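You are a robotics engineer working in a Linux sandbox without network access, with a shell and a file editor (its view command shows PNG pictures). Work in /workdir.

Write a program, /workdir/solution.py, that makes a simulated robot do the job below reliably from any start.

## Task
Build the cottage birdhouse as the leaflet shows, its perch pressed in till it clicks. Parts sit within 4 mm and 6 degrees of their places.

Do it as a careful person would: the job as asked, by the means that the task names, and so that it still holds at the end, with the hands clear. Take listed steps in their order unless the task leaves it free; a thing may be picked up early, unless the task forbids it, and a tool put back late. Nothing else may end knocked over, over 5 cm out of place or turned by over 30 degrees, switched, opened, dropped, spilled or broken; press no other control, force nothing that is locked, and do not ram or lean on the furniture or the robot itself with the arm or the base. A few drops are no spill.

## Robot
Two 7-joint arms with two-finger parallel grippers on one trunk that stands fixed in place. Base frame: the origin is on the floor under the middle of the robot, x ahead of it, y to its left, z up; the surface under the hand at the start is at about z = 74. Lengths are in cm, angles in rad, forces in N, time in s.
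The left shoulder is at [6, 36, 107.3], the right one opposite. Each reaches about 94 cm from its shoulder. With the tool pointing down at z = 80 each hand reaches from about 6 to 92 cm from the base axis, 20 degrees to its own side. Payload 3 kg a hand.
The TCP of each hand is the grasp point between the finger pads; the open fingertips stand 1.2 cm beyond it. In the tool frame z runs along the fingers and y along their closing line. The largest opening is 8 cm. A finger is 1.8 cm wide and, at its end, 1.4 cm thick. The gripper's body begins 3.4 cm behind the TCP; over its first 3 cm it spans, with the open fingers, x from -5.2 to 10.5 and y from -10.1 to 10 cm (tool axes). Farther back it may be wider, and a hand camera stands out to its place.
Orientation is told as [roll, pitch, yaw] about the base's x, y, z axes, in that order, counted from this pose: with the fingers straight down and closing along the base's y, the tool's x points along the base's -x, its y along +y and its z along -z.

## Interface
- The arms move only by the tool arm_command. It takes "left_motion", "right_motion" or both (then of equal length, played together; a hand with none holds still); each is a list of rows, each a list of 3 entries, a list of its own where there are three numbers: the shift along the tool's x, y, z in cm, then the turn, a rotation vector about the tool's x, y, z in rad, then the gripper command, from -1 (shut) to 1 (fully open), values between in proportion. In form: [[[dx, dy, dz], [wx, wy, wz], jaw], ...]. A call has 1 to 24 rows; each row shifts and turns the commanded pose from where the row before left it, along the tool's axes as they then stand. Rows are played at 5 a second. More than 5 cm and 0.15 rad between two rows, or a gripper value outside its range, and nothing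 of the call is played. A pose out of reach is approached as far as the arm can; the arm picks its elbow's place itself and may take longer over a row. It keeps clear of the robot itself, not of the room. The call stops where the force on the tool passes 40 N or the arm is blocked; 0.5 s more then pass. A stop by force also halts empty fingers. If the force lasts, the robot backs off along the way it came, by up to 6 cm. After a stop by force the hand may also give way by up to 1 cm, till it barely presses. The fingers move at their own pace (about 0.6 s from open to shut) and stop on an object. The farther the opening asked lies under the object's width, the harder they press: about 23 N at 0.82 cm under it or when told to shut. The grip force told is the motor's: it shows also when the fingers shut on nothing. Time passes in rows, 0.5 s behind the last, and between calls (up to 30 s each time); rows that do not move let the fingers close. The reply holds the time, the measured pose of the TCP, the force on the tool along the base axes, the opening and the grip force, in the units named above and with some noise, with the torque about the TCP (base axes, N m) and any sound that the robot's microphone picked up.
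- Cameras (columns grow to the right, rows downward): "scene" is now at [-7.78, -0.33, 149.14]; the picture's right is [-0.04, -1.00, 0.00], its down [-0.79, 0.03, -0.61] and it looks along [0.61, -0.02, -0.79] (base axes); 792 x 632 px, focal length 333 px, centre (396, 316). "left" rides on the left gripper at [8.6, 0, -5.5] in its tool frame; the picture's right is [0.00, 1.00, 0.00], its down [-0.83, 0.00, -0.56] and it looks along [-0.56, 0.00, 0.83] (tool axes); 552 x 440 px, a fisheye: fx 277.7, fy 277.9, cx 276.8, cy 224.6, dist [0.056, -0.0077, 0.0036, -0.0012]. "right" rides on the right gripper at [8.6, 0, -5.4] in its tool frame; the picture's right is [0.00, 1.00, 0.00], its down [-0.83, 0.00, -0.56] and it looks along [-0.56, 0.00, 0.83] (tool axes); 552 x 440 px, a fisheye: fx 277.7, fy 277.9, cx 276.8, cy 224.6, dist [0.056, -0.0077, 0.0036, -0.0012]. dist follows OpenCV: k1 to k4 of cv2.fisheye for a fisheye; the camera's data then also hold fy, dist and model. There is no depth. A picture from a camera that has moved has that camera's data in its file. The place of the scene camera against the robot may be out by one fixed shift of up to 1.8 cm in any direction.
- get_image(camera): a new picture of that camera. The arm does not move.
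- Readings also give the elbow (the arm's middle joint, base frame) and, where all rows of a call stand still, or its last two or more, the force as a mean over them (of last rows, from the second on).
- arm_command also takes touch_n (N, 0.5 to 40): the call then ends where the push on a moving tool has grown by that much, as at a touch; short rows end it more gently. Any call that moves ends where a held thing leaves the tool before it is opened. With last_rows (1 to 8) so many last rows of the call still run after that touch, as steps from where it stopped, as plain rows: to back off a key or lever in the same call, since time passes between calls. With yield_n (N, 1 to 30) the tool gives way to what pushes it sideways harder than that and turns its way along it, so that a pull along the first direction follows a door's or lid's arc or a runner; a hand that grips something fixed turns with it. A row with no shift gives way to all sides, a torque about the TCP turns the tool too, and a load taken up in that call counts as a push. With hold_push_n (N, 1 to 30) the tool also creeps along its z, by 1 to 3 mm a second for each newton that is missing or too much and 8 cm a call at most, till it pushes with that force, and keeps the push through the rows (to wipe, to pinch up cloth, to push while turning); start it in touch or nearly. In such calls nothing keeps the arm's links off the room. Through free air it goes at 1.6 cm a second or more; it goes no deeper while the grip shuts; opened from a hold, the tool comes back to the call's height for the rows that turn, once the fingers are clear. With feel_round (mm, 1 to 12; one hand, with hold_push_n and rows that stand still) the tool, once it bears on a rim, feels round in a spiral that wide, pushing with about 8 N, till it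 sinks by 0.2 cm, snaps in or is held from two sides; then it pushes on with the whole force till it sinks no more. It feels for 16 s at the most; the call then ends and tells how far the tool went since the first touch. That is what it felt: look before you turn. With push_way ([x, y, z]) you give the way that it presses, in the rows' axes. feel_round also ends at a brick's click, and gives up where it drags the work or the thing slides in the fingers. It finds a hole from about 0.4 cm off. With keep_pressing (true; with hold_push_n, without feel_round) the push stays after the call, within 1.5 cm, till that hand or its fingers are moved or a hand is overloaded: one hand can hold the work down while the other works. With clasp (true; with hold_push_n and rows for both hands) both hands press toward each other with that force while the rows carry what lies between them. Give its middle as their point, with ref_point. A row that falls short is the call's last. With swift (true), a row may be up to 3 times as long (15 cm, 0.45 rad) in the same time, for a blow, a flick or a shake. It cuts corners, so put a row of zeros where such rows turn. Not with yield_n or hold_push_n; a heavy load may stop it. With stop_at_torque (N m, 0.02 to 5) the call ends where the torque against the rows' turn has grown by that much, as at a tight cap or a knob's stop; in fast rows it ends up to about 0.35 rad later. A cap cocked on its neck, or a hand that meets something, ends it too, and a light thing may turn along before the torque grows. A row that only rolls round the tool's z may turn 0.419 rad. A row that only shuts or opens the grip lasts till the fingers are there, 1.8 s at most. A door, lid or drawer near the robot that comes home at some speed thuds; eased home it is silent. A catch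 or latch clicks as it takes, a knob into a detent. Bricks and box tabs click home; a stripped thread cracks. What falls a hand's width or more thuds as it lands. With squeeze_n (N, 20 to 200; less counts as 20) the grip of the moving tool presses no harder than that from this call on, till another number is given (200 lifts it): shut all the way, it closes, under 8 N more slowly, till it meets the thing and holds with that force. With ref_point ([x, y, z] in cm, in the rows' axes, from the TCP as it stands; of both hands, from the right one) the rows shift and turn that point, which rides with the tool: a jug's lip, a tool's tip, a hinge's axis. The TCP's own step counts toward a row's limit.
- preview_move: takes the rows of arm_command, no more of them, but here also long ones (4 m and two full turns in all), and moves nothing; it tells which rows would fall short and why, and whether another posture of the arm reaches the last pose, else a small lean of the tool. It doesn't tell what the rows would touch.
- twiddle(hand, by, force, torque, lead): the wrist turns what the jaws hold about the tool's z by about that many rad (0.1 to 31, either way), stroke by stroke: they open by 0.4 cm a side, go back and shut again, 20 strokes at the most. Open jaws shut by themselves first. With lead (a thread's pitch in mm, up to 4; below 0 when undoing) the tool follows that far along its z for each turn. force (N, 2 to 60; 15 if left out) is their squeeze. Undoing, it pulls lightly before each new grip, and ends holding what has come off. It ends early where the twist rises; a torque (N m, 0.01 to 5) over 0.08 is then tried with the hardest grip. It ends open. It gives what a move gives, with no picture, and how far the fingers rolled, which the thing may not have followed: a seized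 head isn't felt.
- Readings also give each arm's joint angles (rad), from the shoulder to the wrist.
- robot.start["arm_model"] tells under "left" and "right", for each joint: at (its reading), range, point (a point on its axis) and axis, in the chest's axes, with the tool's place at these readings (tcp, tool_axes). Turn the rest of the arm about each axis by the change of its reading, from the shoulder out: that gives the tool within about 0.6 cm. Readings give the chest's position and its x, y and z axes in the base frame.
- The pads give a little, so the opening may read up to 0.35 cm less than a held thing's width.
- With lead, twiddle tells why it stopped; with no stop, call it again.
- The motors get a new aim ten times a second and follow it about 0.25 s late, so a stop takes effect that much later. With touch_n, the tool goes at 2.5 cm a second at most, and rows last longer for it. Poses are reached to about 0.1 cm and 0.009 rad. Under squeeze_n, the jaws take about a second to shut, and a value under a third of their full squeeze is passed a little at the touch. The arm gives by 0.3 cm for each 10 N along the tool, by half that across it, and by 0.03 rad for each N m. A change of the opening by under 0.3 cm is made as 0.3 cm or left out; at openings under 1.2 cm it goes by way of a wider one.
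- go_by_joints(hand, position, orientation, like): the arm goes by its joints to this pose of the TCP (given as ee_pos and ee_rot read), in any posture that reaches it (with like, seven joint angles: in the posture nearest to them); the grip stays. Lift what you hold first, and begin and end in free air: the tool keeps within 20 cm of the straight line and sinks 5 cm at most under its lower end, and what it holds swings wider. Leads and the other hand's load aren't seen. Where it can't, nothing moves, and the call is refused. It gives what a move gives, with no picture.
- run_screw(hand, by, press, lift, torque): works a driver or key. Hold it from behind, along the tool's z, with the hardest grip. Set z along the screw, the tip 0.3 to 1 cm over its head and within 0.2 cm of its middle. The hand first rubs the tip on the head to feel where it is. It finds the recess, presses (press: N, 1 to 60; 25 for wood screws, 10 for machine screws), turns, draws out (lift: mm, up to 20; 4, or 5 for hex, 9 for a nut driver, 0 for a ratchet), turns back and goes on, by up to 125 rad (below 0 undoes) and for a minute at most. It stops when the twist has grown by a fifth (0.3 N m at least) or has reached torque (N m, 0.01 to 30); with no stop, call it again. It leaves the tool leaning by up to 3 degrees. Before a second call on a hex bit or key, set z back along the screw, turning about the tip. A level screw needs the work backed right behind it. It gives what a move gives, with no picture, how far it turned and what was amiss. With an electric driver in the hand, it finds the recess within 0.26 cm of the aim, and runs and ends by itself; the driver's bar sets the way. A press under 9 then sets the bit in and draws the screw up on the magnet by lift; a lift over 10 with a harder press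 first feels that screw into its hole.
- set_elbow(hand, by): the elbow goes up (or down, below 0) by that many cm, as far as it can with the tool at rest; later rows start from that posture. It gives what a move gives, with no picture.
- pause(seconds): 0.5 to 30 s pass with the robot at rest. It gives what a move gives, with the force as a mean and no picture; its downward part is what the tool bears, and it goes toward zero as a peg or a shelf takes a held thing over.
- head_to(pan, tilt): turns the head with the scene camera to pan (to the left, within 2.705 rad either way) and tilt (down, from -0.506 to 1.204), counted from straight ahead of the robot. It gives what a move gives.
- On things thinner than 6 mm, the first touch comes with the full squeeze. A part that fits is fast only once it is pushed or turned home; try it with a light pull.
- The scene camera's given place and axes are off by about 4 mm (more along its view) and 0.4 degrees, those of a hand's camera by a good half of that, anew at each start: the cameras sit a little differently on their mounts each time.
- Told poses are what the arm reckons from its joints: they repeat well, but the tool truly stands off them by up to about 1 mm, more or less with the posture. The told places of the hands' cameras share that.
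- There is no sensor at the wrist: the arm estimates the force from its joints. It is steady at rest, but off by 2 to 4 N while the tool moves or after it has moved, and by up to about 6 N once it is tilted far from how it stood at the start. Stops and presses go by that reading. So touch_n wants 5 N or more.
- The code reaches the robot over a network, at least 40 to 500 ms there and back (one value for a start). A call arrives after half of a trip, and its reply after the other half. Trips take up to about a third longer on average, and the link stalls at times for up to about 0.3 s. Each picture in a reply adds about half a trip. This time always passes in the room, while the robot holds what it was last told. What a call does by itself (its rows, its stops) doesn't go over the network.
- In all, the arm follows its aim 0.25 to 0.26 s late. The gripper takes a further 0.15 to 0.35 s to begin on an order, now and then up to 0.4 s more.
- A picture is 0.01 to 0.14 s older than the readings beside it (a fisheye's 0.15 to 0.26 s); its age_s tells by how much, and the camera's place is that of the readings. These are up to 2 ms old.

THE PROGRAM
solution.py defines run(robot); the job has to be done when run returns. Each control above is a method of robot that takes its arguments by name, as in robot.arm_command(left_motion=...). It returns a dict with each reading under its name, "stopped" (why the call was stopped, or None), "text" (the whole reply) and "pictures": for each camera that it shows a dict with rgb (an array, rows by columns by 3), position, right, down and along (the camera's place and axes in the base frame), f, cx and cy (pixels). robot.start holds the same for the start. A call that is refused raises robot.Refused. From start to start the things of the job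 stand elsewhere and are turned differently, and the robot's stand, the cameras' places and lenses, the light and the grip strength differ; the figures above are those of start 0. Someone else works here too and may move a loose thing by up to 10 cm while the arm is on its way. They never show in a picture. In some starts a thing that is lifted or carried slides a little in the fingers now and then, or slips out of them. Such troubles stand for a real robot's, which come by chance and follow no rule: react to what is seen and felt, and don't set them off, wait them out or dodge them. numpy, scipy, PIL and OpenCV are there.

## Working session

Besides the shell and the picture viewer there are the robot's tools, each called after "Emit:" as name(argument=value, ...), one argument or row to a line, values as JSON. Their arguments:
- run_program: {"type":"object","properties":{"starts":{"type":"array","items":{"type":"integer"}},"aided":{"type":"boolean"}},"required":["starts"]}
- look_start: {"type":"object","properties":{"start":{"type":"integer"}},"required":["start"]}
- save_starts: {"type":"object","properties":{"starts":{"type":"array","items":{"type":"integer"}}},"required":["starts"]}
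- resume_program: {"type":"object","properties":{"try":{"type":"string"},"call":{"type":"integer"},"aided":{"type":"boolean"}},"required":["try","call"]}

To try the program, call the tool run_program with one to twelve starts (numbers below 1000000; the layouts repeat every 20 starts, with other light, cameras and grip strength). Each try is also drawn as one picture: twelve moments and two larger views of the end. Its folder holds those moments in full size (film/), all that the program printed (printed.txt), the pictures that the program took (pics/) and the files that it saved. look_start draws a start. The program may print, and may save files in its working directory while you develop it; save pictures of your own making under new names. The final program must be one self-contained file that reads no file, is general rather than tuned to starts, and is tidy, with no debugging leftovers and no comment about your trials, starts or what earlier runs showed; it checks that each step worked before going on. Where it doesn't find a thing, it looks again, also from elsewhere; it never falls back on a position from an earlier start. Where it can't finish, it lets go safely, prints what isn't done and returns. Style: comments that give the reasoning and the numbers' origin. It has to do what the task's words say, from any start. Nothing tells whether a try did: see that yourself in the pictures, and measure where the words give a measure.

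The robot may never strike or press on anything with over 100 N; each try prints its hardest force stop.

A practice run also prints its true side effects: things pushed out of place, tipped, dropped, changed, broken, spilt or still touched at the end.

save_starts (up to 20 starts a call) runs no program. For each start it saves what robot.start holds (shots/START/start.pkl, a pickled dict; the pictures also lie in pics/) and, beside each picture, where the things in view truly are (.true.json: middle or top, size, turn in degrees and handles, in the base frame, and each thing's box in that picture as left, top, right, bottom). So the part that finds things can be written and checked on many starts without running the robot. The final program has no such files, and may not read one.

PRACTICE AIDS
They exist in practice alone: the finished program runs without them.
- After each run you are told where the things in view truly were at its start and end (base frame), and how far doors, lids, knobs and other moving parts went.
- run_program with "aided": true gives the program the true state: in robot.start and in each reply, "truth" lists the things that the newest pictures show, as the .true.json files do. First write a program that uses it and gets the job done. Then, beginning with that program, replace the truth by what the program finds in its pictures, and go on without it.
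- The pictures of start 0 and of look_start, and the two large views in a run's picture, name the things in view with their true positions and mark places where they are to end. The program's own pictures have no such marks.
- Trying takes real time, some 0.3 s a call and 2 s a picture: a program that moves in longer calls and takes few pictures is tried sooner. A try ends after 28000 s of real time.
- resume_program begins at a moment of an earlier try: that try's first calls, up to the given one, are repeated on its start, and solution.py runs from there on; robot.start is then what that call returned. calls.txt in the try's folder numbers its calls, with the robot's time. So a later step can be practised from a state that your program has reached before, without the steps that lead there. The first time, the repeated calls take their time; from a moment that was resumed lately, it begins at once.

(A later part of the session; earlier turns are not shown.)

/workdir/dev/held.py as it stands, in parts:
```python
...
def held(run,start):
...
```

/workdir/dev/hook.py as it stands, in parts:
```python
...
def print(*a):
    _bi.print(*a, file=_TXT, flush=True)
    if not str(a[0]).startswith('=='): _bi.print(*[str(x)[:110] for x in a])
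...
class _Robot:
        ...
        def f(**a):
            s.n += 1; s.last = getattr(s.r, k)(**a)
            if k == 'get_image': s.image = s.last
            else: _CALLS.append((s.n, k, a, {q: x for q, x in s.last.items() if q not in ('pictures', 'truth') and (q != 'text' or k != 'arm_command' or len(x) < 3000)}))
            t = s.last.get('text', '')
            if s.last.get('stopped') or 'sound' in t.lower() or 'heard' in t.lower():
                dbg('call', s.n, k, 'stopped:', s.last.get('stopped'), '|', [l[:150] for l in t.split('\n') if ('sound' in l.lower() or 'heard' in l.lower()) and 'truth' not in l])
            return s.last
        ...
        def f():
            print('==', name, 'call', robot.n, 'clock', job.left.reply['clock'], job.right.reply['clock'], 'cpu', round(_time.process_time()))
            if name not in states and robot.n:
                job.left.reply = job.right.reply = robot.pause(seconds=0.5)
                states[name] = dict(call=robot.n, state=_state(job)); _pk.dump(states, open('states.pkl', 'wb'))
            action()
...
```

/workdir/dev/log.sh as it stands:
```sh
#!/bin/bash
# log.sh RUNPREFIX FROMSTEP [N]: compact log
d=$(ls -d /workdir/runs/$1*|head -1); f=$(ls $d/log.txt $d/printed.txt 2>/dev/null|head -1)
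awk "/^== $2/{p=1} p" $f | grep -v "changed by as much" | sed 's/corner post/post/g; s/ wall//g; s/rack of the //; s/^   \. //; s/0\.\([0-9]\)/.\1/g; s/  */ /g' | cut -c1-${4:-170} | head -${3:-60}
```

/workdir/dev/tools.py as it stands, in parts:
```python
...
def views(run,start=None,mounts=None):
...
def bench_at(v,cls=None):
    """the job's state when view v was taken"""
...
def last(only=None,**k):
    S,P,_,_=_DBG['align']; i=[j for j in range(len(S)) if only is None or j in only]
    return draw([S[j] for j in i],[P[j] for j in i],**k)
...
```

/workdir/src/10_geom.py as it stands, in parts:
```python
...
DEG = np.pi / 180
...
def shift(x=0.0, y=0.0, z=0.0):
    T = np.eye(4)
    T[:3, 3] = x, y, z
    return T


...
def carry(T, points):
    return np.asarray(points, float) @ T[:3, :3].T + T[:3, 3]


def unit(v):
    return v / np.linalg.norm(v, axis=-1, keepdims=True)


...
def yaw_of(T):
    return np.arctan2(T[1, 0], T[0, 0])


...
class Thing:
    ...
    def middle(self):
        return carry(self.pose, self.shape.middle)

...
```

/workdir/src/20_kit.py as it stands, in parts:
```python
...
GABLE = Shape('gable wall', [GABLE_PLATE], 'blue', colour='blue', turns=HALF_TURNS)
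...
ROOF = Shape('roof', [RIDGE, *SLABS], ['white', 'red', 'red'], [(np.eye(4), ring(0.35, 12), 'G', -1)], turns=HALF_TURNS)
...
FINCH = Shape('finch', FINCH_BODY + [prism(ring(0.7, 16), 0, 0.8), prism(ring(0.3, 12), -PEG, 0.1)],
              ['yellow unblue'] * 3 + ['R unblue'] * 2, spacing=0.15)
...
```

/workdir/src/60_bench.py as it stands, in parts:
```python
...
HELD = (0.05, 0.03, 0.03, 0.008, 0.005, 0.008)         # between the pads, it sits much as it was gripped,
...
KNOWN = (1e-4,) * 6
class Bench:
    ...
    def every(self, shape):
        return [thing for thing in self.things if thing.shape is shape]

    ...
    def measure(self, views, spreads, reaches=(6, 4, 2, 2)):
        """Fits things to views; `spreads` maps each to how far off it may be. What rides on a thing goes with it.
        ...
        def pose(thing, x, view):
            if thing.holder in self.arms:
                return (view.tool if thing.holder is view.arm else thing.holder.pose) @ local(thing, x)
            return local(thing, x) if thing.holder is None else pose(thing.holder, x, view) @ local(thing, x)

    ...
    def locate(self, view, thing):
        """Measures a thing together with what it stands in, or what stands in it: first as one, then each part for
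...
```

Emit:
run_program(
  starts=[200,201,203,204,205,206,208,211,213,214,215,216],
  aided=true,
)

```text
start 200: the program ran to its end; ended at 1183 s after 646 calls; force stops 0; side effects: none; picture: runs/029_start200/film.png
truly, at the start (base frame, cm): birdhouse base middle [65.3, 2.4, 75.1], turned -2.0 degrees; nest plug middle [36.4, -45.1, 75.5], turned 44.0 degrees; seed cake middle [32.3, -13.9, 75.5], turned -149.0 degrees; corner post middle [35.7, 41.5, 80.8], turned -107.0 degrees; corner post middle [41.3, 39.8, 80.8], turned -107.0 degrees; corner post middle [46.8, 38.0, 80.8], turned -107.0 degrees; corner post middle [52.3, 36.3, 80.8], turned -107.0 degrees; window wall middle [31.3, 20.7, 80.3], turned -89.0 degrees; window wall middle [37.3, 20.9, 80.3], turned -89.0 degrees; entrance wall middle [42.8, 20.9, 82.9], turned -89.0 degrees; gable wall middle [49.0, 21.1, 82.9], turned -89.0 degrees; picket fence middle [34.3, -27.7, 77.4], turned -98.0 degrees; picket fence middle [39.5, -28.5, 77.4], turned -98.0 degrees; birdhouse roof middle [54.9, -31.1, 79.0], turned 178.0 degrees; carved finch middle [43.6, -6.1, 74.9], turned 55.0 degrees; perch middle [43.1, -13.6, 74.6], turned -100.0 degrees
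truly, at the end (base frame, cm): birdhouse base middle [53.3, 3.1, 75.1], turned -89.0 degrees; nest plug middle [55.8, 3.1, 76.3], turned 171.0 degrees; seed cake middle [45.6, 3.0, 76.3], turned -79.0 degrees; corner post middle [50.7, 8.5, 80.8], turned -179.0 degrees; corner post middle [50.8, -2.5, 80.8], turned -179.0 degrees; corner post middle [60.7, 8.6, 80.8], turned 178.0 degrees; corner post middle [60.8, -2.4, 80.8], turned -178.0 degrees; window wall middle [55.8, -2.4, 81.7], turned 0.0 degrees; window wall middle [55.7, 8.6, 81.7], turned -179.0 degrees; entrance wall middle [50.3, 3.0, 84.3], turned -90.0 degrees; gable wall middle [60.8, 3.1, 84.3], turned -89.0 degrees; picket fence middle [45.0, -3.0, 77.6], turned 91.0 degrees; picket fence middle [44.9, 9.0, 77.6], turned 90.0 degrees; birdhouse roof middle [55.8, 3.1, 90.0], turned 90.0 degrees; carved finch middle [55.8, 3.4, 96.4], turned -89.0 degrees; perch middle [48.0, 3.0, 82.2], turned -90.0 degrees
The birdhouse is built.

start 201: the program ran to its end; ended at 1921 s after 1176 calls; force stops 0; side effects: none; picture: runs/029_start201/film.png
truly, at the start (base frame, cm): birdhouse base middle [52.7, -8.3, 75.1], turned 43.0 degrees; nest plug middle [33.9, -56.3, 75.5], turned 89.0 degrees; seed cake middle [40.3, -62.3, 75.5], turned -120.0 degrees; corner post middle [38.4, 30.0, 80.8], turned -99.0 degrees; corner post middle [44.2, 29.1, 80.8], turned -99.0 degrees; corner post middle [49.9, 28.1, 80.8], turned -99.0 degrees; corner post middle [55.6, 27.1, 80.8], turned -99.0 degrees; window wall middle [37.1, 14.8, 80.3], turned -88.0 degrees; window wall middle [43.1, 15.0, 80.3], turned -88.0 degrees; entrance wall middle [48.6, 15.2, 82.9], turned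 -88.0 degrees; gable wall middle [54.8, 15.4, 82.9], turned -88.0 degrees; picket fence middle [39.3, -39.0, 77.4], turned -107.0 degrees; picket fence middle [44.3, -40.6, 77.4], turned -107.0 degrees; birdhouse roof middle [61.2, -35.9, 79.0], turned -34.0 degrees; carved finch middle [30.8, -8.8, 74.9], turned 115.0 degrees; perch middle [33.5, -19.7, 74.6], turned -87.0 degrees
truly, at the end (base frame, cm): birdhouse base middle [55.0, -2.9, 75.1], turned -90.0 degrees; seed cake middle [47.3, -3.0, 76.3], turned -110.0 degrees; corner post middle [52.5, 2.6, 80.8], turned 91.0 degrees; corner post middle [52.5, -8.4, 80.8], turned -180.0 degrees; corner post middle [62.6, -8.4, 80.8], turned -88.0 degrees; window wall middle [57.5, -8.4, 81.7], turned -180.0 degrees; entrance wall middle [52.1, -3.0, 84.3], turned -90.0 degrees; gable wall middle [62.5, -2.9, 84.3], turned -90.0 degrees; picket fence middle [46.7, -9.0, 77.6], turned 90.0 degrees; picket fence middle [46.7, 3.1, 77.6], turned -90.0 degrees; birdhouse roof middle [57.6, -2.9, 90.0], turned -90.0 degrees; carved finch middle [41.2, -26.2, 74.9], turned 69.0 degrees; perch middle [49.8, -3.0, 82.2], turned -90.0 degrees; trim rack middle [40.9, -43.0, 75.0], turned -107.0 degrees; post rack middle [47.0, 28.6, 75.1], turned -99.0 degrees
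base: the base has slipped out of the fingers
perch: there is no way to take the perch
finch: the finch will not line up
finch: the base is not where it should be
finch: there is no clear way for the right hand
finch: the finch does not go in
finch: the finch does not go in
finch: the finch does not go in
finch: the finch does not go in
Not done: finch, turn of the finch

start 203: the program ran to its end; ended at 1204 s after 609 calls; force stops 0; side effects: none; picture: runs/029_start203/film.png
truly, at the start (base frame, cm): birdhouse base middle [61.3, -14.0, 75.1], turned 91.0 degrees; nest plug middle [52.1, -34.3, 75.5], turned -153.0 degrees; seed cake middle [54.2, -54.2, 75.5], turned 38.0 degrees; corner post middle [46.3, 34.1, 80.8], turned -107.0 degrees; corner post middle [51.9, 32.4, 80.8], turned -107.0 degrees; corner post middle [57.4, 30.7, 80.8], turned -107.0 degrees; corner post middle [63.0, 29.0, 80.8], turned -107.0 degrees; window wall middle [46.9, 15.5, 80.3], turned -104.0 degrees; window wall middle [52.8, 14.0, 80.3], turned -104.0 degrees; entrance wall middle [58.1, 12.7, 82.9], turned -104.0 degrees; gable wall middle [64.1, 11.2, 82.9], turned -104.0 degrees; picket fence middle [38.0, -33.7, 77.4], turned -89.0 degrees; picket fence middle [43.2, -33.7, 77.4], turned -89.0 degrees; birdhouse roof middle [69.2, -41.6, 79.0], turned -162.0 degrees; carved finch middle [43.9, -3.1, 74.9], turned -100.0 degrees; perch middle [39.7, -13.0, 74.6], turned -79.0 degrees
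truly, at the end (base frame, cm): birdhouse base middle [59.7, -9.1, 75.1], turned -90.0 degrees; nest plug middle [62.1, -9.1, 76.3], turned -135.0 degrees; seed cake middle [51.9, -9.1, 76.3], turned 97.0 degrees; corner post middle [57.1, -3.6, 80.8], turned -180.0 degrees; corner post middle [57.1, -14.6, 80.8], turned -180.0 degrees; corner post middle [67.1, -3.6, 80.8], turned 180.0 degrees; corner post middle [67.1, -14.5, 80.8], turned -180.0 degrees; window wall middle [62.1, -14.6, 81.7], turned -180.0 degrees; window wall middle [62.1, -3.6, 81.7], turned -180.0 degrees; entrance wall middle [56.6, -9.1, 84.3], turned -90.0 degrees; gable wall middle [67.1, -9.1, 84.3], turned -90.0 degrees; picket fence middle [51.4, -15.1, 77.6], turned 90.0 degrees; picket fence middle [51.3, -3.1, 77.6], turned 90.0 degrees; birdhouse roof middle [62.0, -9.1, 90.0], turned -90.0 degrees; carved finch middle [62.0, -8.7, 96.4], turned -90.0 degrees; perch middle [54.4, -9.1, 82.2], turned -90.0 degrees
The birdhouse is built.

start 204: the program ran to its end; ended at 1624 s after 968 calls; force stops 0; side effects: none; picture: runs/029_start204/film.png
truly, at the start (base frame, cm): birdhouse base middle [65.0, -4.3, 75.1], turned -33.0 degrees; nest plug middle [46.6, -39.9, 75.5], turned -77.0 degrees; seed cake middle [40.0, -34.8, 75.5], turned 83.0 degrees; corner post middle [50.4, 47.5, 80.8], turned -113.0 degrees; corner post middle [55.7, 45.3, 80.8], turned -113.0 degrees; corner post middle [61.1, 43.0, 80.8], turned -113.0 degrees; corner post middle [66.4, 40.8, 80.8], turned -113.0 degrees; window wall middle [42.3, 25.5, 80.3], turned -84.0 degrees; window wall middle [48.2, 26.1, 80.3], turned -84.0 degrees; entrance wall middle [53.8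, 26.7, 82.9], turned -84.0 degrees; gable wall middle [59.9, 27.4, 82.9], turned -84.0 degrees; picket fence middle [37.9, -20.0, 77.4], turned -81.0 degrees; picket fence middle [43.0, -19.2, 77.4], turned -81.0 degrees; birdhouse roof middle [75.1, -33.3, 79.0], turned -72.0 degrees; carved finch middle [54.4, -27.3, 74.9], turned 137.0 degrees; perch middle [45.1, -5.1, 74.6], turned -81.0 degrees
truly, at the end (base frame, cm): birdhouse base middle [53.0, -1.0, 75.1], turned -90.0 degrees; seed cake middle [45.3, -1.1, 76.3], turned -151.0 degrees; corner post middle [50.5, 4.5, 80.8], turned -179.0 degrees; corner post middle [50.5, -6.5, 80.8], turned 180.0 degrees; corner post middle [60.6, -6.5, 80.8], turned 180.0 degrees; window wall middle [55.6, -6.5, 81.7], turned 180.0 degrees; entrance wall middle [50.0, -1.1, 84.3], turned -90.0 degrees; picket fence middle [44.8, -7.0, 77.6], turned -90.0 degrees; picket fence middle [44.7, 5.0, 77.6], turned -90.0 degrees; birdhouse roof middle [55.9, -1.1, 90.0], turned -90.0 degrees; carved finch middle [55.9, -0.6, 96.4], turned -90.0 degrees; perch middle [47.8, -1.1, 82.2], turned -90.0 degrees; post rack middle [58.4, 44.1, 75.1], turned -113.0 degrees; wall rack middle [51.2, 26.5, 75.3], turned -84.0 degrees; trim rack middle [41.0, -22.9, 75.0], turned -81.0 degrees
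finch: the base is not where it should be
finch: there is no clear way for the right hand
finch: there is no clear way for the right hand
finch: the finch does not go in
finch: the finch does not go in
finch: the finch does not go in
The birdhouse is built.

start 205: the program ran to its end; ended at 1430 s after 650 calls; force stops 0; side effects: none; picture: runs/029_start205/film.png
truly, at the start (base frame, cm): birdhouse base middle [65.0, -7.9, 75.1], turned 76.0 degrees; nest plug middle [56.3, -56.9, 75.5], turned -176.0 degrees; seed cake middle [74.4, -54.3, 75.5], turned 148.0 degrees; corner post middle [43.0, 31.4, 80.8], turned -72.0 degrees; corner post middle [48.5, 33.2, 80.8], turned -72.0 degrees; corner post middle [54.0, 34.9, 80.8], turned -72.0 degrees; corner post middle [59.6, 36.7, 80.8], turned -72.0 degrees; window wall middle [54.5, 18.3, 80.3], turned -88.0 degrees; window wall middle [60.5, 18.5, 80.3], turned -88.0 degrees; entrance wall middle [66.0, 18.6, 82.9], turned -88.0 degrees; gable wall middle [72.2, 18.8, 82.9], turned -88.0 degrees; picket fence middle [48.5, -30.4, 77.4], turned -105.0 degrees; picket fence middle [53.5, -31.7, 77.4], turned -105.0 degrees; birdhouse roof middle [70.5, -35.2, 79.0], turned 114.0 degrees; carved finch middle [54.2, -49.9, 74.9], turned 82.0 degrees; perch middle [47.6, -17.7, 74.6], turned -70.0 degrees
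truly, at the end (base frame, cm): birdhouse base middle [53.1, -0.9, 75.1], turned -90.0 degrees; nest plug middle [55.6, -1.0, 76.3], turned -85.0 degrees; seed cake middle [45.4, -1.0, 76.3], turned -155.0 degrees; corner post middle [60.7, -6.4, 80.8], turned -179.0 degrees; corner post middle [60.6, 4.6, 80.8], turned 179.0 degrees; corner post middle [50.6, -6.4, 80.8], turned 180.0 degrees; corner post middle [50.6, 4.6, 80.8], turned -179.0 degrees; window wall middle [55.7, -6.4, 81.7], turned -179.0 degrees; window wall middle [55.6, 4.6, 81.7], turned -180.0 degrees; entrance wall middle [50.2, -0.9, 84.3], turned -90.0 degrees; gable wall middle [60.6, -0.9, 84.3], turned -89.0 degrees; picket fence middle [44.8, -6.9, 77.6], turned 90.0 degrees; picket fence middle [44.8, 5.0, 77.6], turned -90.0 degrees; birdhouse roof middle [55.6, -0.9, 90.0], turned 90.0 degrees; carved finch middle [55.6, -0.5, 96.4], turned -90.0 degrees; perch middle [47.9, -0.9, 82.2], turned -90.0 degrees
The birdhouse is built.

start 206: the program ran to its end; ended at 1611 s after 906 calls; force stops 0; side effects: none; picture: runs/029_start206/film.png
truly, at the start (base frame, cm): birdhouse base middle [57.9, 8.6, 75.1], turned -93.0 degrees; nest plug middle [53.3, -47.2, 75.5], turned -28.0 degrees; seed cake middle [43.9, -45.5, 75.5], turned -138.0 degrees; corner post middle [50.7, 44.5, 80.8], turned -83.0 degrees; corner post middle [56.4, 45.3, 80.8], turned -83.0 degrees; corner post middle [62.2, 46.0, 80.8], turned -83.0 degrees; corner post middle [67.9, 46.7, 80.8], turned -83.0 degrees; window wall middle [56.8, 31.2, 80.3], turned -89.0 degrees; window wall middle [62.8, 31.4, 80.3], turned -89.0 degrees; entrance wall middle [68.4, 31.5, 82.9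], turned -89.0 degrees; gable wall middle [74.6, 31.6, 82.9], turned -89.0 degrees; picket fence middle [44.0, -19.2, 77.4], turned -91.0 degrees; picket fence middle [49.2, -19.2, 77.4], turned -91.0 degrees; birdhouse roof middle [72.2, -17.8, 79.0], turned -109.0 degrees; carved finch middle [53.6, -28.5, 74.9], turned 58.0 degrees; perch middle [53.2, -5.2, 74.6], turned -65.0 degrees
truly, at the end (base frame, cm): birdhouse base middle [53.8, -0.8, 75.1], turned -90.0 degrees; nest plug middle [56.3, -0.8, 76.3], turned -25.0 degrees; seed cake middle [46.1, -0.7, 76.3], turned -66.0 degrees; corner post middle [51.2, 4.7, 80.8], turned 180.0 degrees; corner post middle [51.2, -6.2, 80.8], turned 180.0 degrees; corner post middle [61.2, 4.7, 80.8], turned 180.0 degrees; corner post middle [61.2, -6.3, 80.8], turned -179.0 degrees; window wall middle [56.1, -6.3, 81.7], turned 180.0 degrees; window wall middle [56.2, 4.8, 81.7], turned 180.0 degrees; entrance wall middle [50.7, -0.7, 84.3], turned -90.0 degrees; gable wall middle [61.2, -0.8, 84.3], turned -90.0 degrees; picket fence middle [45.4, -6.7, 77.6], turned 90.0 degrees; picket fence middle [45.5, 5.2, 77.6], turned 90.0 degrees; birdhouse roof middle [56.2, -0.7, 90.0], turned -90.0 degrees; carved finch middle [56.2, -0.3, 96.4], turned -90.0 degrees; perch middle [48.5, -0.7, 82.2], turned -90.0 degrees
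corner post 1: the corner post has slipped out of the fingers
finch: the finch does not go in
finch: the finch does not go in
finch: the finch does not go in
The birdhouse is built.

start 208: the program ran to its end; ended at 1547 s after 702 calls; force stops 0; side effects: none; picture: runs/029_start208/film.png
truly, at the start (base frame, cm): birdhouse base middle [60.3, -5.3, 75.1], turned -166.0 degrees; nest plug middle [61.0, -51.2, 75.5], turned 18.0 degrees; seed cake middle [42.9, -60.9, 75.5], turned -121.0 degrees; corner post middle [41.6, 40.1, 80.8], turned -114.0 degrees; corner post middle [46.9, 37.8, 80.8], turned -114.0 degrees; corner post middle [52.2, 35.4, 80.8], turned -114.0 degrees; corner post middle [57.5, 33.0, 80.8], turned -114.0 degrees; window wall middle [49.6, 18.2, 80.3], turned -80.0 degrees; window wall middle [55.5, 19.3, 80.3], turned -80.0 degrees; entrance wall middle [61.0, 20.2, 82.9], turned -80.0 degrees; gable wall middle [67.1, 21.3, 82.9], turned -80.0 degrees; picket fence middle [44.0, -32.1, 77.4], turned -125.0 degrees; picket fence middle [48.3, -35.1, 77.4], turned -125.0 degrees; birdhouse roof middle [73.8, -33.2, 79.0], turned 3.0 degrees; carved finch middle [40.8, -2.7, 74.9], turned 51.0 degrees; perch middle [38.7, -14.5, 74.6], turned -61.0 degrees
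truly, at the end (base frame, cm): birdhouse base middle [53.2, -1.0, 75.1], turned -90.0 degrees; nest plug middle [55.6, -1.0, 76.3], turned 75.0 degrees; seed cake middle [45.5, -1.1, 76.3], turned -125.0 degrees; corner post middle [50.7, 4.4, 80.8], turned -90.0 degrees; corner post middle [50.7, -6.6, 80.8], turned -180.0 degrees; corner post middle [60.7, 4.5, 80.8], turned 179.0 degrees; corner post middle [60.8, -6.5, 80.8], turned -180.0 degrees; window wall middle [55.8, -6.5, 81.7], turned -180.0 degrees; entrance wall middle [50.2, -1.1, 84.3], turned -90.0 degrees; gable wall middle [60.7, -1.0, 84.3], turned -90.0 degrees; picket fence middle [44.9, -7.1, 77.6], turned 90.0 degrees; picket fence middle [44.9, 5.0, 77.6], turned 90.0 degrees; birdhouse roof middle [55.8, -1.1, 90.0], turned -90.0 degrees; carved finch middle [55.8, -0.6, 96.4], turned -90.0 degrees; perch middle [48.0, -1.1, 82.2], turned -90.0 degrees; post rack middle [49.6, 36.6, 75.1], turned -114.0 degrees
base: there is no way to move the finch
perch: there is no way to take the perch
finch: the finch has slipped out of the fingers
The birdhouse is built.

start 211: the program ran to its end; ended at 1288 s after 612 calls; force stops 0; side effects: none; picture: runs/029_start211/film.png
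truly, at the start (base frame, cm): birdhouse base middle [57.5, -8.5, 75.1], turned -90.0 degrees; nest plug middle [52.3, -26.2, 75.5], turned 147.0 degrees; seed cake middle [48.0, -60.6, 75.5], turned 116.0 degrees; corner post middle [41.0, 28.1, 80.8], turned -81.0 degrees; corner post middle [46.7, 29.1, 80.8], turned -81.0 degrees; corner post middle [52.4, 30.0, 80.8], turned -81.0 degrees; corner post middle [58.2, 30.9, 80.8], turned -81.0 degrees; window wall middle [44.8, 14.1, 80.3], turned -86.0 degrees; window wall middle [50.7, 14.5, 80.3], turned -86.0 degrees; entrance wall middle [56.3, 14.8, 82.9], turned -86.0 degrees; gable wall middle [62.4, 15.2, 82.9], turned -86.0 degrees; picket fence middle [41.6, -39.3, 77.4], turned -99.0 degrees; picket fence middle [46.7, -40.1, 77.4], turned -99.0 degrees; birdhouse roof middle [73.4, -39.6, 79.0], turned -16.0 degrees; carved finch middle [31.3, -50.9, 74.9], turned -28.0 degrees; perch middle [39.9, -19.5, 74.6], turned -112.0 degrees
truly, at the end (base frame, cm): birdhouse base middle [53.4, -5.0, 75.1], turned -90.0 degrees; nest plug middle [55.9, -4.9, 76.3], turned 160.0 degrees; seed cake middle [45.6, -5.0, 76.3], turned 144.0 degrees; corner post middle [60.9, -10.4, 80.8], turned -179.0 degrees; corner post middle [60.9, 0.5, 80.8], turned 179.0 degrees; corner post middle [50.8, -10.4, 80.8], turned 180.0 degrees; corner post middle [50.8, 0.5, 80.8], turned -180.0 degrees; window wall middle [55.8, -10.5, 81.7], turned 180.0 degrees; window wall middle [55.8, 0.6, 81.7], turned 180.0 degrees; entrance wall middle [50.4, -4.9, 84.3], turned -90.0 degrees; gable wall middle [60.9, -4.9, 84.3], turned -90.0 degrees; picket fence middle [45.0, -10.9, 77.6], turned 90.0 degrees; picket fence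 middle [45.0, 1.1, 77.6], turned 90.0 degrees; birdhouse roof middle [56.0, -4.9, 90.0], turned -90.0 degrees; carved finch middle [56.0, -4.5, 96.4], turned -90.0 degrees; perch middle [48.1, -4.9, 82.2], turned -90.0 degrees
The birdhouse is built.

start 213: the program ran to its end; ended at 1996 s after 888 calls; force stops 0; side effects: none; picture: runs/029_start213/film.png
truly, at the start (base frame, cm): birdhouse base middle [72.4, -7.3, 75.1], turned -25.0 degrees; nest plug middle [49.7, -48.0, 75.5], turned 79.0 degrees; seed cake middle [43.4, -56.8, 75.5], turned 92.0 degrees; corner post middle [54.7, 36.2, 80.8], turned -91.0 degrees; corner post middle [60.5, 36.1, 80.8], turned -91.0 degrees; corner post middle [66.3, 36.0, 80.8], turned -91.0 degrees; corner post middle [72.1, 35.9, 80.8], turned -91.0 degrees; window wall middle [59.4, 16.9, 80.3], turned -78.0 degrees; window wall middle [65.2, 18.2, 80.3], turned -78.0 degrees; entrance wall middle [70.6, 19.4, 82.9], turned -78.0 degrees; gable wall middle [76.7, 20.7, 82.9], turned -78.0 degrees; picket fence middle [46.1, -30.8, 77.4], turned -111.0 degrees; picket fence middle [51.0, -32.7, 77.4], turned -111.0 degrees; birdhouse roof middle [72.5, -35.8, 79.0], turned 144.0 degrees; carved finch middle [44.5, -11.8, 74.9], turned -177.0 degrees; perch middle [53.8, -10.2, 74.6], turned -116.0 degrees
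truly, at the end (base frame, cm): 
base: the views of the right camera do not agree
base: the views of the right camera do not agree
base: the views of the right camera do not agree
base: the finch has slipped out of the fingers
corner post 2: the corner post has slipped out of the fingers
corner post 2: the right hand fell 0.4 cm and 0.01 rad short: stopped in row 12 (right hand): the force on the
corner post 2: the right hand fell 0.5 cm and 0.01 rad short: stopped in row 11 (right hand): the force on the
corner post 2: the right hand fell 0.4 cm and 0.01 rad short: stopped in row 12 (right hand): the force on the
gable wall: the gable wall does not sit in the fingers as it should
gable wall: the gable wall does not sit in the fingers as it should
gable wall: the gable wall does not sit in the fingers as it should
gable wall: there is no way to take the gable wall
window wall 1: the window wall sticks 8.0 cm above its seat
window wall 1: the window wall sticks 8.8 cm above its seat
window wall 1: the window wall sticks 8.7 cm above its seat
window wall 1: the jaws missed the window wall
window wall 1: there is no way to take the window wall
window wall 1: there is no way to move the window wall
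window wall 1: there is no way to move the window wall
Not done: window wall 1, window wall 2, entrance wall, perch, picket fence 1, picket fence 2, roof, finch, tur

start 214: the program ran to its end; ended at 1478 s after 675 calls; force stops 0; side effects: none; picture: runs/029_start214/film.png
truly, at the start (base frame, cm): birdhouse base middle [68.1, -7.1, 75.1], turned -5.0 degrees; nest plug middle [42.9, -57.3, 75.5], turned 137.0 degrees; seed cake middle [44.7, -49.5, 75.5], turned -93.0 degrees; corner post middle [44.2, 31.7, 80.8], turned -103.0 degrees; corner post middle [49.8, 30.4, 80.8], turned -103.0 degrees; corner post middle [55.5, 29.1, 80.8], turned -103.0 degrees; corner post middle [61.1, 27.8, 80.8], turned -103.0 degrees; window wall middle [54.1, 13.7, 80.3], turned -83.0 degrees; window wall middle [60.1, 14.4, 80.3], turned -83.0 degrees; entrance wall middle [65.6, 15.1, 82.9], turned -83.0 degrees; gable wall middle [71.7, 15.8, 82.9], turned -83.0 degrees; picket fence middle [54.6, -39.7, 77.4], turned -91.0 degrees; picket fence middle [59.8, -39.8, 77.4], turned -91.0 degrees; birdhouse roof middle [77.6, -50.4, 79.0], turned 65.0 degrees; carved finch middle [71.1, -24.1, 74.9], turned -169.0 degrees; perch middle [50.0, -16.1, 74.6], turned -84.0 degrees
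truly, at the end (base frame, cm): birdhouse base middle [54.1, -4.8, 75.1], turned -90.0 degrees; nest plug middle [56.6, -4.9, 76.3], turned 131.0 degrees; seed cake middle [46.4, -4.7, 76.3], turned -82.0 degrees; corner post middle [51.6, 0.8, 80.8], turned 180.0 degrees; corner post middle [51.6, -10.2, 80.8], turned 180.0 degrees; corner post middle [61.6, 0.7, 80.8], turned 180.0 degrees; corner post middle [61.6, -10.3, 80.8], turned 180.0 degrees; window wall middle [56.5, -10.3, 81.7], turned 179.0 degrees; window wall middle [56.6, 0.8, 81.7], turned 180.0 degrees; entrance wall middle [51.1, -4.7, 84.3], turned -90.0 degrees; gable wall middle [61.6, -4.8, 84.3], turned -90.0 degrees; picket fence middle [45.8, -10.7, 77.6], turned 90.0 degrees; picket fence middle [45.8, 1.2, 77.6], turned 90.0 degrees; birdhouse roof middle [56.7, -4.8, 90.0], turned 90.0 degrees; carved finch middle [56.7, -4.4, 96.4], turned -90.0 degrees; perch middle [48.9, -4.7, 82.2], turned -90.0 degrees
The birdhouse is built.

start 215: the program ran to its end; ended at 826 s after 407 calls; force stops 0; side effects: none; picture: runs/029_start215/film.png
truly, at the start (base frame, cm): birdhouse base middle [69.8, 6.2, 75.1], turned -113.0 degrees; nest plug middle [65.8, -40.4, 75.5], turned 30.0 degrees; seed cake middle [46.1, -41.2, 75.5], turned -63.0 degrees; corner post middle [50.8, 45.2, 80.8], turned -101.0 degrees; corner post middle [56.5, 44.1, 80.8], turned -101.0 degrees; corner post middle [62.2, 43.0, 80.8], turned -101.0 degrees; corner post middle [67.9, 41.9, 80.8], turned -101.0 degrees; window wall middle [51.6, 30.3, 80.3], turned -98.0 degrees; window wall middle [57.5, 29.5, 80.3], turned -98.0 degrees; entrance wall middle [63.0, 28.8, 82.9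], turned -98.0 degrees; gable wall middle [69.1, 27.9, 82.9], turned -98.0 degrees; picket fence middle [50.1, -22.7, 77.4], turned -87.0 degrees; picket fence middle [55.3, -22.4, 77.4], turned -87.0 degrees; birdhouse roof middle [71.2, -21.4, 79.0], turned 50.0 degrees; carved finch middle [47.1, 7.5, 74.9], turned 59.0 degrees; perch middle [49.1, 0.8, 74.6], turned -107.0 degrees
truly, at the end (base frame, cm): birdhouse base middle [53.0, -1.0, 75.1], turned -90.0 degrees; nest plug middle [55.5, -1.0, 76.3], turned 73.0 degrees; seed cake middle [45.3, -1.0, 76.3], turned 1.0 degrees; corner post middle [50.6, 4.6, 80.8], turned 180.0 degrees; corner post middle [50.5, -6.4, 80.8], turned 180.0 degrees; corner post middle [60.6, 4.5, 80.8], turned 180.0 degrees; corner post middle [60.5, -6.5, 80.8], turned 180.0 degrees; window wall middle [51.6, 30.3, 80.3], turned -98.0 degrees; window wall middle [57.5, 29.5, 80.3], turned -98.0 degrees; entrance wall middle [63.0, 28.8, 82.9], turned -98.0 degrees; gable wall middle [69.6, 17.8, 76.0], turned -7.0 degrees; picket fence middle [50.1, -22.7, 77.4], turned -87.0 degrees; picket fence middle [55.3, -22.4, 77.4], turned -87.0 degrees; birdhouse roof middle [71.2, -21.4, 79.0], turned 50.0 degrees; carved finch middle [60.0, 57.1, 74.9], turned 90.0 degrees; perch middle [63.1, -54.0, 74.6], turned 90.0 degrees
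gable wall: the gable wall sticks 9.3 cm above its seat
gable wall: the gable wall sticks 9.1 cm above its seat
gable wall: the gable wall sticks 9.0 cm above its seat
gable wall: there is no way to take the gable wall
gable wall: there is no way to move the gable wall
gable wall: there is no way to move the gable wall
gable wall: there is no way to move the gable wall
Not done: gable wall, window wall 1, window wall 2, entrance wall, perch, picket fence 1, picket fence 2, roof

start 216: the program ran to its end; ended at 1324 s after 725 calls; force stops 0; side effects: none; picture: runs/029_start216/film.png
truly, at the start (base frame, cm): birdhouse base middle [57.1, 1.8, 75.1], turned -126.0 degrees; nest plug middle [40.5, -43.7, 75.5], turned 127.0 degrees; seed cake middle [71.2, -54.8, 75.5], turned -111.0 degrees; corner post middle [58.5, 38.6, 80.8], turned -84.0 degrees; corner post middle [64.2, 39.2, 80.8], turned -84.0 degrees; corner post middle [70.0, 39.9, 80.8], turned -84.0 degrees; corner post middle [75.7, 40.5, 80.8], turned -84.0 degrees; window wall middle [42.6, 24.7, 80.3], turned -91.0 degrees; window wall middle [48.6, 24.6, 80.3], turned -91.0 degrees; entrance wall middle [54.1, 24.5, 82.9], turned -91.0 degrees; gable wall middle [60.3, 24.4, 82.9], turned -91.0 degrees; picket fence middle [44.0, -27.0, 77.4], turned -77.0 degrees; picket fence middle [49.0, -25.8, 77.4], turned -77.0 degrees; birdhouse roof middle [67.7, -28.9, 79.0], turned 112.0 degrees; carved finch middle [55.5, -53.2, 74.9], turned 142.0 degrees; perch middle [52.4, -18.0, 74.6], turned -103.0 degrees
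truly, at the end (base frame, cm): birdhouse base middle [53.3, -1.0, 75.1], turned -90.0 degrees; nest plug middle [55.9, -1.0, 76.3], turned -134.0 degrees; seed cake middle [45.7, -1.0, 76.3], turned -43.0 degrees; corner post middle [50.8, 4.5, 80.8], turned -90.0 degrees; corner post middle [50.8, -6.5, 80.8], turned 179.0 degrees; corner post middle [60.9, 4.5, 80.8], turned 178.0 degrees; corner post middle [60.8, -6.6, 80.8], turned 180.0 degrees; window wall middle [55.9, -6.5, 81.7], turned 179.0 degrees; window wall middle [55.9, 4.5, 81.7], turned -180.0 degrees; entrance wall middle [50.3, -1.1, 84.3], turned -90.0 degrees; gable wall middle [60.8, -1.1, 84.3], turned -90.0 degrees; picket fence middle [45.0, -6.9, 77.6], turned 90.0 degrees; picket fence middle [45.1, 5.0, 77.6], turned -90.0 degrees; birdhouse roof middle [55.8, -1.1, 90.0], turned 90.0 degrees; carved finch middle [55.8, -0.7, 96.4], turned -90.0 degrees; perch middle [48.1, -1.1, 82.2], turned -90.0 degrees
The birdhouse is built.
```

```bash
cd /workdir && bash dev/log.sh 029_start204 "finch" 22 190; echo; bash dev/log.sh 029_start206 "finch" 14 190; cat > /tmp/d.py <<'EOF'
exec(open('/workdir/dev/held.py').read().split("if __name__")[0])
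for s in (201,204,206):
  print(s)
  H=[v for v in held(29,s) if v.shape is FINCH]
  for v in H[:7]:
    r=[t for t in v.log['truth'] if 'roof' in t['name']]; f=[t for t in v.log['truth'] if 'finch' in t['name']][0]; b=bench_at(v)
    print(v.n,v.side,(v.true-carry(v.seat0,v.shape.middle)).round(2),f['centre'],f['yaw'],f['tilt'],r and r[0]['centre'],b.every(ROOF)[0].middle.round(2),b.base.pose[:3,3].round(2))
EOF
python3 /tmp/d.py
```

```text
== finch call 584 clock 1012.1 1063.2 cpu 61
plan finch right 2.4 0 [ 55.632 -25.378 75.6 ] 44 150
locate 88 finch .35 .63 [.98 .93 .95 .89] True
width finch 4.76 [ .9 -1.6 4. ] 25.0
fit 89 | base .00 -.01 -.03 -.02 r 0 0 -1
fit 89 | finch .25 -.00 .00 .00 r 0 0 0 | base .00 -.01 .01 -.02 r 0 0 0 | roof .82 -.00 -.00 -.02 r 1 0 0
fit 90 | base .00 .04 .30 -.05 r 1 0 -2
fit 90 | finch .36 .00 .01 -.00 r 0 0 0 | base .00 .00 -.02 -.03 r 1 0 0 | roof .70 .00 .00 -.03 r 0 3 1
line_up [.108 .29 .04 ] [ .003 .001 -.008]
fit 91 | base .00 .11 .18 .03 r -1 0 2
fit 91 | finch .34 .00 .01 -.00 r 0 0 0 | base .00 -.01 .02 .02 r 0 0 1 | roof .77 -.00 -.00 .02 r 0 -2 0
line_up [.115 .221 .061] [-.006 .001 -.005]
fit 92 | base .00 .13 .09 .06 r 0 0 3
fit 92 | finch .34 .00 .01 -.00 r 0 0 0 | base .00 .01 -.00 .04 r 0 0 -1 | roof .51 .00 .00 .04 r 0 -1 -1
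line_up [.132 .103 .075] [-.005 -0. -.005]
fit 93 | base .00 .11 .05 .07 r -1 0 7
fit 93 | finch .31 -.00 .01 -.00 r -1 0 0 | base .00 .01 -.01 .05 r 0 0 -1 | roof .52 .00 .00 .05 r 0 -1 -1
line_up [ .139 .078 -.022] [-.004 -.001 .001]
fit 94 | base .00 .16 .08 .08 r -1 0 11
fit 94 | finch .29 -.00 .01 -.00 r -1 0 1 | base .00 .02 -.02 .06 r 0 0 -2 | roof .53 .00 .00 .06 r 0 -2 -3
line_up [ .125 .053 -.02 ] [-.005 0. .009]
left 1.36 [-.9 -2.1 5.1]

== finch call 626 clock 1151.5 120.6 cpu 57
plan finch right 2.5 0 [ 54.944 -29.102 75.6 ] -31 150
locate 93 finch .84 .97 [1.81 1.18 1.15 1.35] True
width finch 4.68 [-1.8 -.3 .3] 39.5
fit 94 | base .00 .05 .06 -.05 r 1 0 -7
fit 94 | finch .31 .08 .01 .03 r 0 0 0 | base .00 -.02 .01 -.04 r 0 0 0 | roof .81 -.00 -.00 -.04 r 1 0 0
fit 95 | base .00 .01 .01 -.07 r 1 0 -1
fit 95 | finch .36 .10 -.01 .04 r 1 0 0 | base .00 -.01 -.00 -.05 r 0 0 0 | roof .81 .00 -.00 -.05 r 0 0 0
line_up [-.001 .043 -.073] [ .008 .004 -.001]
left 1.38 [-1.7 -.2 -.8]
fit 96 | base .00 .03 -.01 -.09 r 1 0 0
fit 96 | finch .48 .02 .01 .01 r 1 0 -1 | base .00 -.01 -.00 -.05 r 0 0 0 | roof .78 .00 -.00 -.05 r 0 0 0
line_up [ .035 -.053 -.041] [ .007 .004 -.002]
left 1.49 [-2.8 -.9 1.1]
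201
98 right [-0.04  0.06 -0.01] [57.7, -2.6, 101.0] -119.0 1 [57.6, -3.0, 90.0] [57.56 -2.94 90.02] [55.01 -2.93 76.19]
99 right [0.12 0.26 0.31] [57.5, -2.8, 97.8] -118.0 7 [57.6, -3.0, 90.0] [57.52 -3.03 90.01] [55.02 -3.04 76.18]
100 right [0.13 0.28 0.29] [57.5, -2.8, 97.8] -118.0 7 [57.5, -3.0, 90.0] [57.52 -3.06 89.99] [55.02 -3.06 76.17]
101 right [0.14 0.3  0.23] [57.4, -2.7, 97.9] -118.0 7 [57.5, -3.0, 90.0] [57.41 -2.83 89.95] [54.9  -2.82 76.15]
102 right [0.06 0.29 0.24] [57.4, -2.7, 97.8] -118.0 7 [57.5, -3.0, 90.0] [57.42 -2.83 89.95] [54.91 -2.83 76.15]
103 right [0.07 0.3  0.27] [57.4, -2.6, 97.9] -118.0 7 [57.5, -3.0, 90.0] [57.39 -2.76 90.04] [54.89 -2.76 76.19]
104 right [0.1  0.27 0.2 ] [57.4, -2.7, 97.9] -118.0 7 [57.5, -3.0, 90.0] [57.46 -2.85 89.93] [54.95 -2.85 76.14]
204
89 right [ 0.68 -0.09  0.55] [55.8, -0.5, 100.1] -120.0 5 [55.5, -1.0, 90.0] [55.49 -0.96 90.01] [53.01 -0.99 76.18]
90 right [ 0.64 -0.08  0.61] [55.7, -0.6, 97.2] -120.0 5 [55.6, -0.9, 90.0] [55.49 -0.99 90.  ] [52.99 -1.01 76.18]
91 right [ 0.63 -0.05  0.57] [55.8, -0.3, 97.3] -120.0 5 [55.7, -0.6, 90.1] [55.53 -0.73 89.99] [53.03 -0.73 76.17]
92 right [ 0.65 -0.04  0.59] [55.9, -0.1, 97.3] -120.0 5 [55.8, -0.4, 90.2] [55.63 -0.5  90.08] [53.13 -0.52 76.22]
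93 right [ 0.64 -0.09  0.49] [56.1, 0.0, 97.5] -120.0 5 [55.9, -0.4, 90.2] [55.76 -0.41 90.13] [53.27 -0.43 76.24]
94 right [ 0.6  -0.04  0.56] [56.2, 0.1, 97.5] -120.0 5 [56.1, -0.3, 90.2] [55.88 -0.35 90.15] [53.39 -0.39 76.25]
95 right [ 0.7  -0.08  0.53] [56.4, 0.2, 97.3] -120.0 5 [56.2, -0.3, 90.3] [56.06 -0.26 90.17] [53.57 -0.32 76.26]
206
94 right [0.   0.22 0.16] [56.2, -0.5, 100.9] -119.0 5 [56.3, -0.8, 90.0] [56.24 -0.75 90.03] [53.71 -0.78 76.18]
95 right [0.03 0.21 0.2 ] [56.2, -0.5, 98.1] -120.0 5 [56.3, -0.8, 90.0] [56.24 -0.74 89.97] [53.74 -0.72 76.16]
96 right [-0.02  0.2   0.21] [56.2, -0.4, 98.0] -120.0 5 [56.3, -0.8, 90.0] [56.24 -0.74 89.96] [53.73 -0.71 76.15]
97 right [-0.04  0.21  0.22] [56.2, -0.5, 97.9] -120.0 5 [56.3, -0.8, 90.0] [56.27 -0.75 89.95] [53.76 -0.72 76.15]
98 right [-0.05  0.21  0.17] [56.3, -0.5, 98.0] -120.0 5 [56.3, -0.7, 90.0] [56.27 -0.75 89.95] [53.76 -0.72 76.15]
99 right [-0.04  0.19  0.17] [56.1, -0.5, 98.0] -120.0 5 [56.3, -0.7, 90.0] [56.24 -0.76 89.93] [53.74 -0.73 76.14]
100 right [-0.05  0.23  0.21] [56.1, -0.4, 98.0] -120.0 5 [56.3, -0.7, 90.0] [56.22 -0.78 89.94] [53.72 -0.75 76.14]
```

```bash
cd /workdir && cat > /tmp/d.py <<'EOF'
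exec(open('/workdir/dev/held.py').read().split("if __name__")[0])
def dbg(*a): pass
ims=[]
def add(im): ims.append(cv2.copyMakeBorder(im,0,310-im.shape[0],0,310-im.shape[1],0))
V=views(29,204); v=V[88]; b=bench_at(v); th=b.every(FINCH)[0]; b.locate(v,th); b.measure([v],{th:KNOWN},(2,)); add(last(k=300,pad=40)); print([t for t in v.log['truth'] if 'finch' in t['name']],th.middle,yaw_of(th.pose)/DEG)
for s,ks in ((204,(89,90)),(201,(98,99)),(206,(95,))):
  for v in held(29,s):
    if v.n in ks:
      b=bench_at(v); th=v.arm.load; best=(0,)
      down=unit(-v.tool[2,:3]*(1,0,1))
      for l in (0,.3,.6,.9):
        th.local=shift(*(l*down))@v.seat0
        su,T=b.measure([v],{th:(.2,.2,.2,.1,.02,.1)},(14,9,5,3,2))[th]
        if su>best[0]: best=(su,T,last(k=300,pad=40))
      su,T,im=best; add(im)
      print(s,v.n,round(su,2),(carry(T,FINCH.middle)-v.true).round(2),'tilt',(v.tool@T)[2,:2].round(3))
cv2.imwrite('view/a.png',np.vstack([np.hstack(ims[:3]),np.hstack(ims[3:])]))
EOF
python3 /tmp/d.py
```

```text
[{'name': 'carved finch', 'centre': [54.4, -27.3, 74.9], 'size': [4.8, 1.8, 5.4], 'yaw': 137.0, 'tilt': 90, 'foot_top_z': [74.0, 75.8]}] [ 54.795 -26.511  74.899] 132.3980065136871
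204 89 0.8 [-0.1   0.01  0.03] tilt [-0.073  0.004]
204 90 0.77 [-0.06 -0.01 -0.03] tilt [-0.077  0.002]
201 98 0.74 [-0.05 -0.03  0.07] tilt [0.008 0.003]
201 99 0.66 [-0.04 -0.03  0.02] tilt [0.125 0.005]
206 95 0.75 [-0.07 -0.04  0.14] tilt [0.08  0.008]
```

View /workdir/view/a.png

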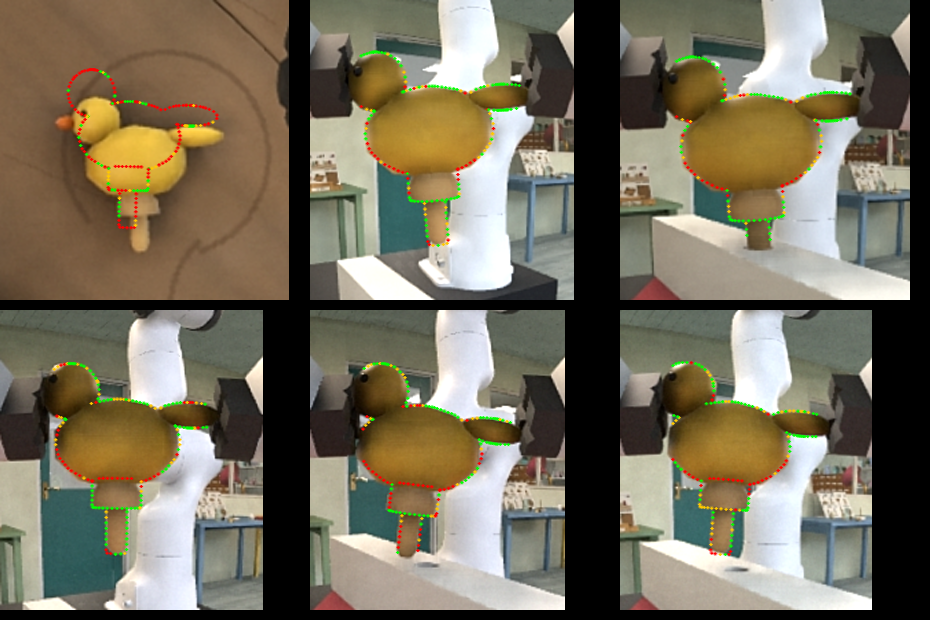

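```bash
cd /workdir && bash dev/log.sh 029_start215 "gable" 22 190; cat > /tmp/d.py <<'EOF'
exec(open('/workdir/dev/held.py').read().split("if __name__")[0])
def dbg(*a): pass
ims=[]
H=[v for v in held(29,215) if v.shape is GABLE]
for v in H[:6]:
    f=[t for t in v.log['truth'] if 'gable' in t['name']][0]; b=bench_at(v)
    print(v.n,v.side,(v.true-carry(v.seat0,v.shape.middle)).round(2),f['centre'],f['yaw'],f['tilt'],f['foot_top_z'],(v.tool@v.seat0)[2,:3].round(3))
v=H[1]; b=bench_at(v); b.measure([v],{v.arm.load:HELD},(4,3,2,2)); cv2.imwrite('view/a.png',last(k=700,pad=40))
EOF
python3 /tmp/d.py
```

```text
== gable call 322 clock 648.3 597.2 cpu 34
plan gable left 1.7 0 [7.035 27.118 88.9 ] -98 -90
fit 50 | rack of thes .66 -.61 .70 -.03 r 0 0 5
fit 50 | rack of thes .83 -.01 -.02 -.03 r 0 0 -3 | window 1.00 .01 -.00 -.00 r 1 2 -1 | gable .56 -.01 -.02 -.00 r 0 0 -7
locate 50 gable .96 .97 [1.41] True
width gable .6 [3. .3 1.9] 3.8
slid [.78 .78 .66] [-.08 .03 1.1 ] -.0
fit 51 | base .99 -.03 -.00 -.01 r -1 1 0
fit 51 | gable .97 -.01 .01 -.00 r 1 -1 0 | base .99 -.01 -.01 -.01 r 0 0 0 | post .00 .00 .00 .00 r 0 0 0 | post 1.00 -.02 .02 -.00 r 0 0 7
fit 52 | base .99 .03 .01 -.01 r 0 1 0
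fit 52 | gable .97 -.01 .01 -.00 r 0 -1 0 | base .99 -.01 -.00 -.01 r 0 0 0 | post .00 .00 .00 .00 r 0 0 0 | post 1.00 -.02 .02 -.00 r 0 0 -3
line_up [ .035 -.033 .072] [-.008 -.006 -0. ]
left .35 [2.6 .1 2.5]
left 9.34 [2.4 1. .6]
gable: the gable sticks 9.3 cm above its seat
== gable call 349 clock 704.8 65.5 cpu 35
fit 53 | base .98 .01 -.01 -.01 r -1 1 0
fit 53 | gable .92 -.00 .01 -.00 r 0 0 -1 | base .98 -.01 -.00 -.01 r 0 0 0 | post .00 .00 .00 .00 r 0 0 0 | post 1.00 -.02 .02 -.00 r 0 0 3
fit 54 | base .99 .00 .00 -.02 r 0 1 0
fit 54 | gable .92 -.00 .01 -.00 r 0 0 0 | base .99 -.01 -.00 -.02 r 0 0 0 | post .00 .00 .00 .00 r 0 0 0 | post 1.00 -.02 .02 -.00 r 0 0 7
line_up [ .083 -.12 .037] [-.005 -.001 .002]
left .37 [1.9 .6 1.4]
51 left [0.12 0.05 0.09] [60.6, -0.9, 97.9] -90.0 90 [89.8, 106.0] [-0.002 -0.001  1.   ]
52 left [ 0.1  -0.06  0.01] [60.5, -0.8, 96.3] -90.0 90 [88.1, 104.4] [-0.013 -0.002  1.   ]
53 left [0.19 0.03 0.04] [60.5, -0.6, 99.1] -90.0 90 [90.9, 107.3] [-0.008  0.003  1.   ]
54 left [0.23 0.04 0.04] [60.5, -0.6, 96.3] -91.0 90 [88.1, 104.5] [-0.009  0.002  1.   ]
55 left [ 0.64 -0.   -0.03] [60.5, -0.2, 99.2] -90.0 90 [90.7, 107.6] [0.003 0.004 1.   ]
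56 left [ 0.65  0.02 -0.02] [60.5, -0.2, 96.4] -90.0 90 [87.9, 104.8] [ 0.003 -0.004  1.   ]
```

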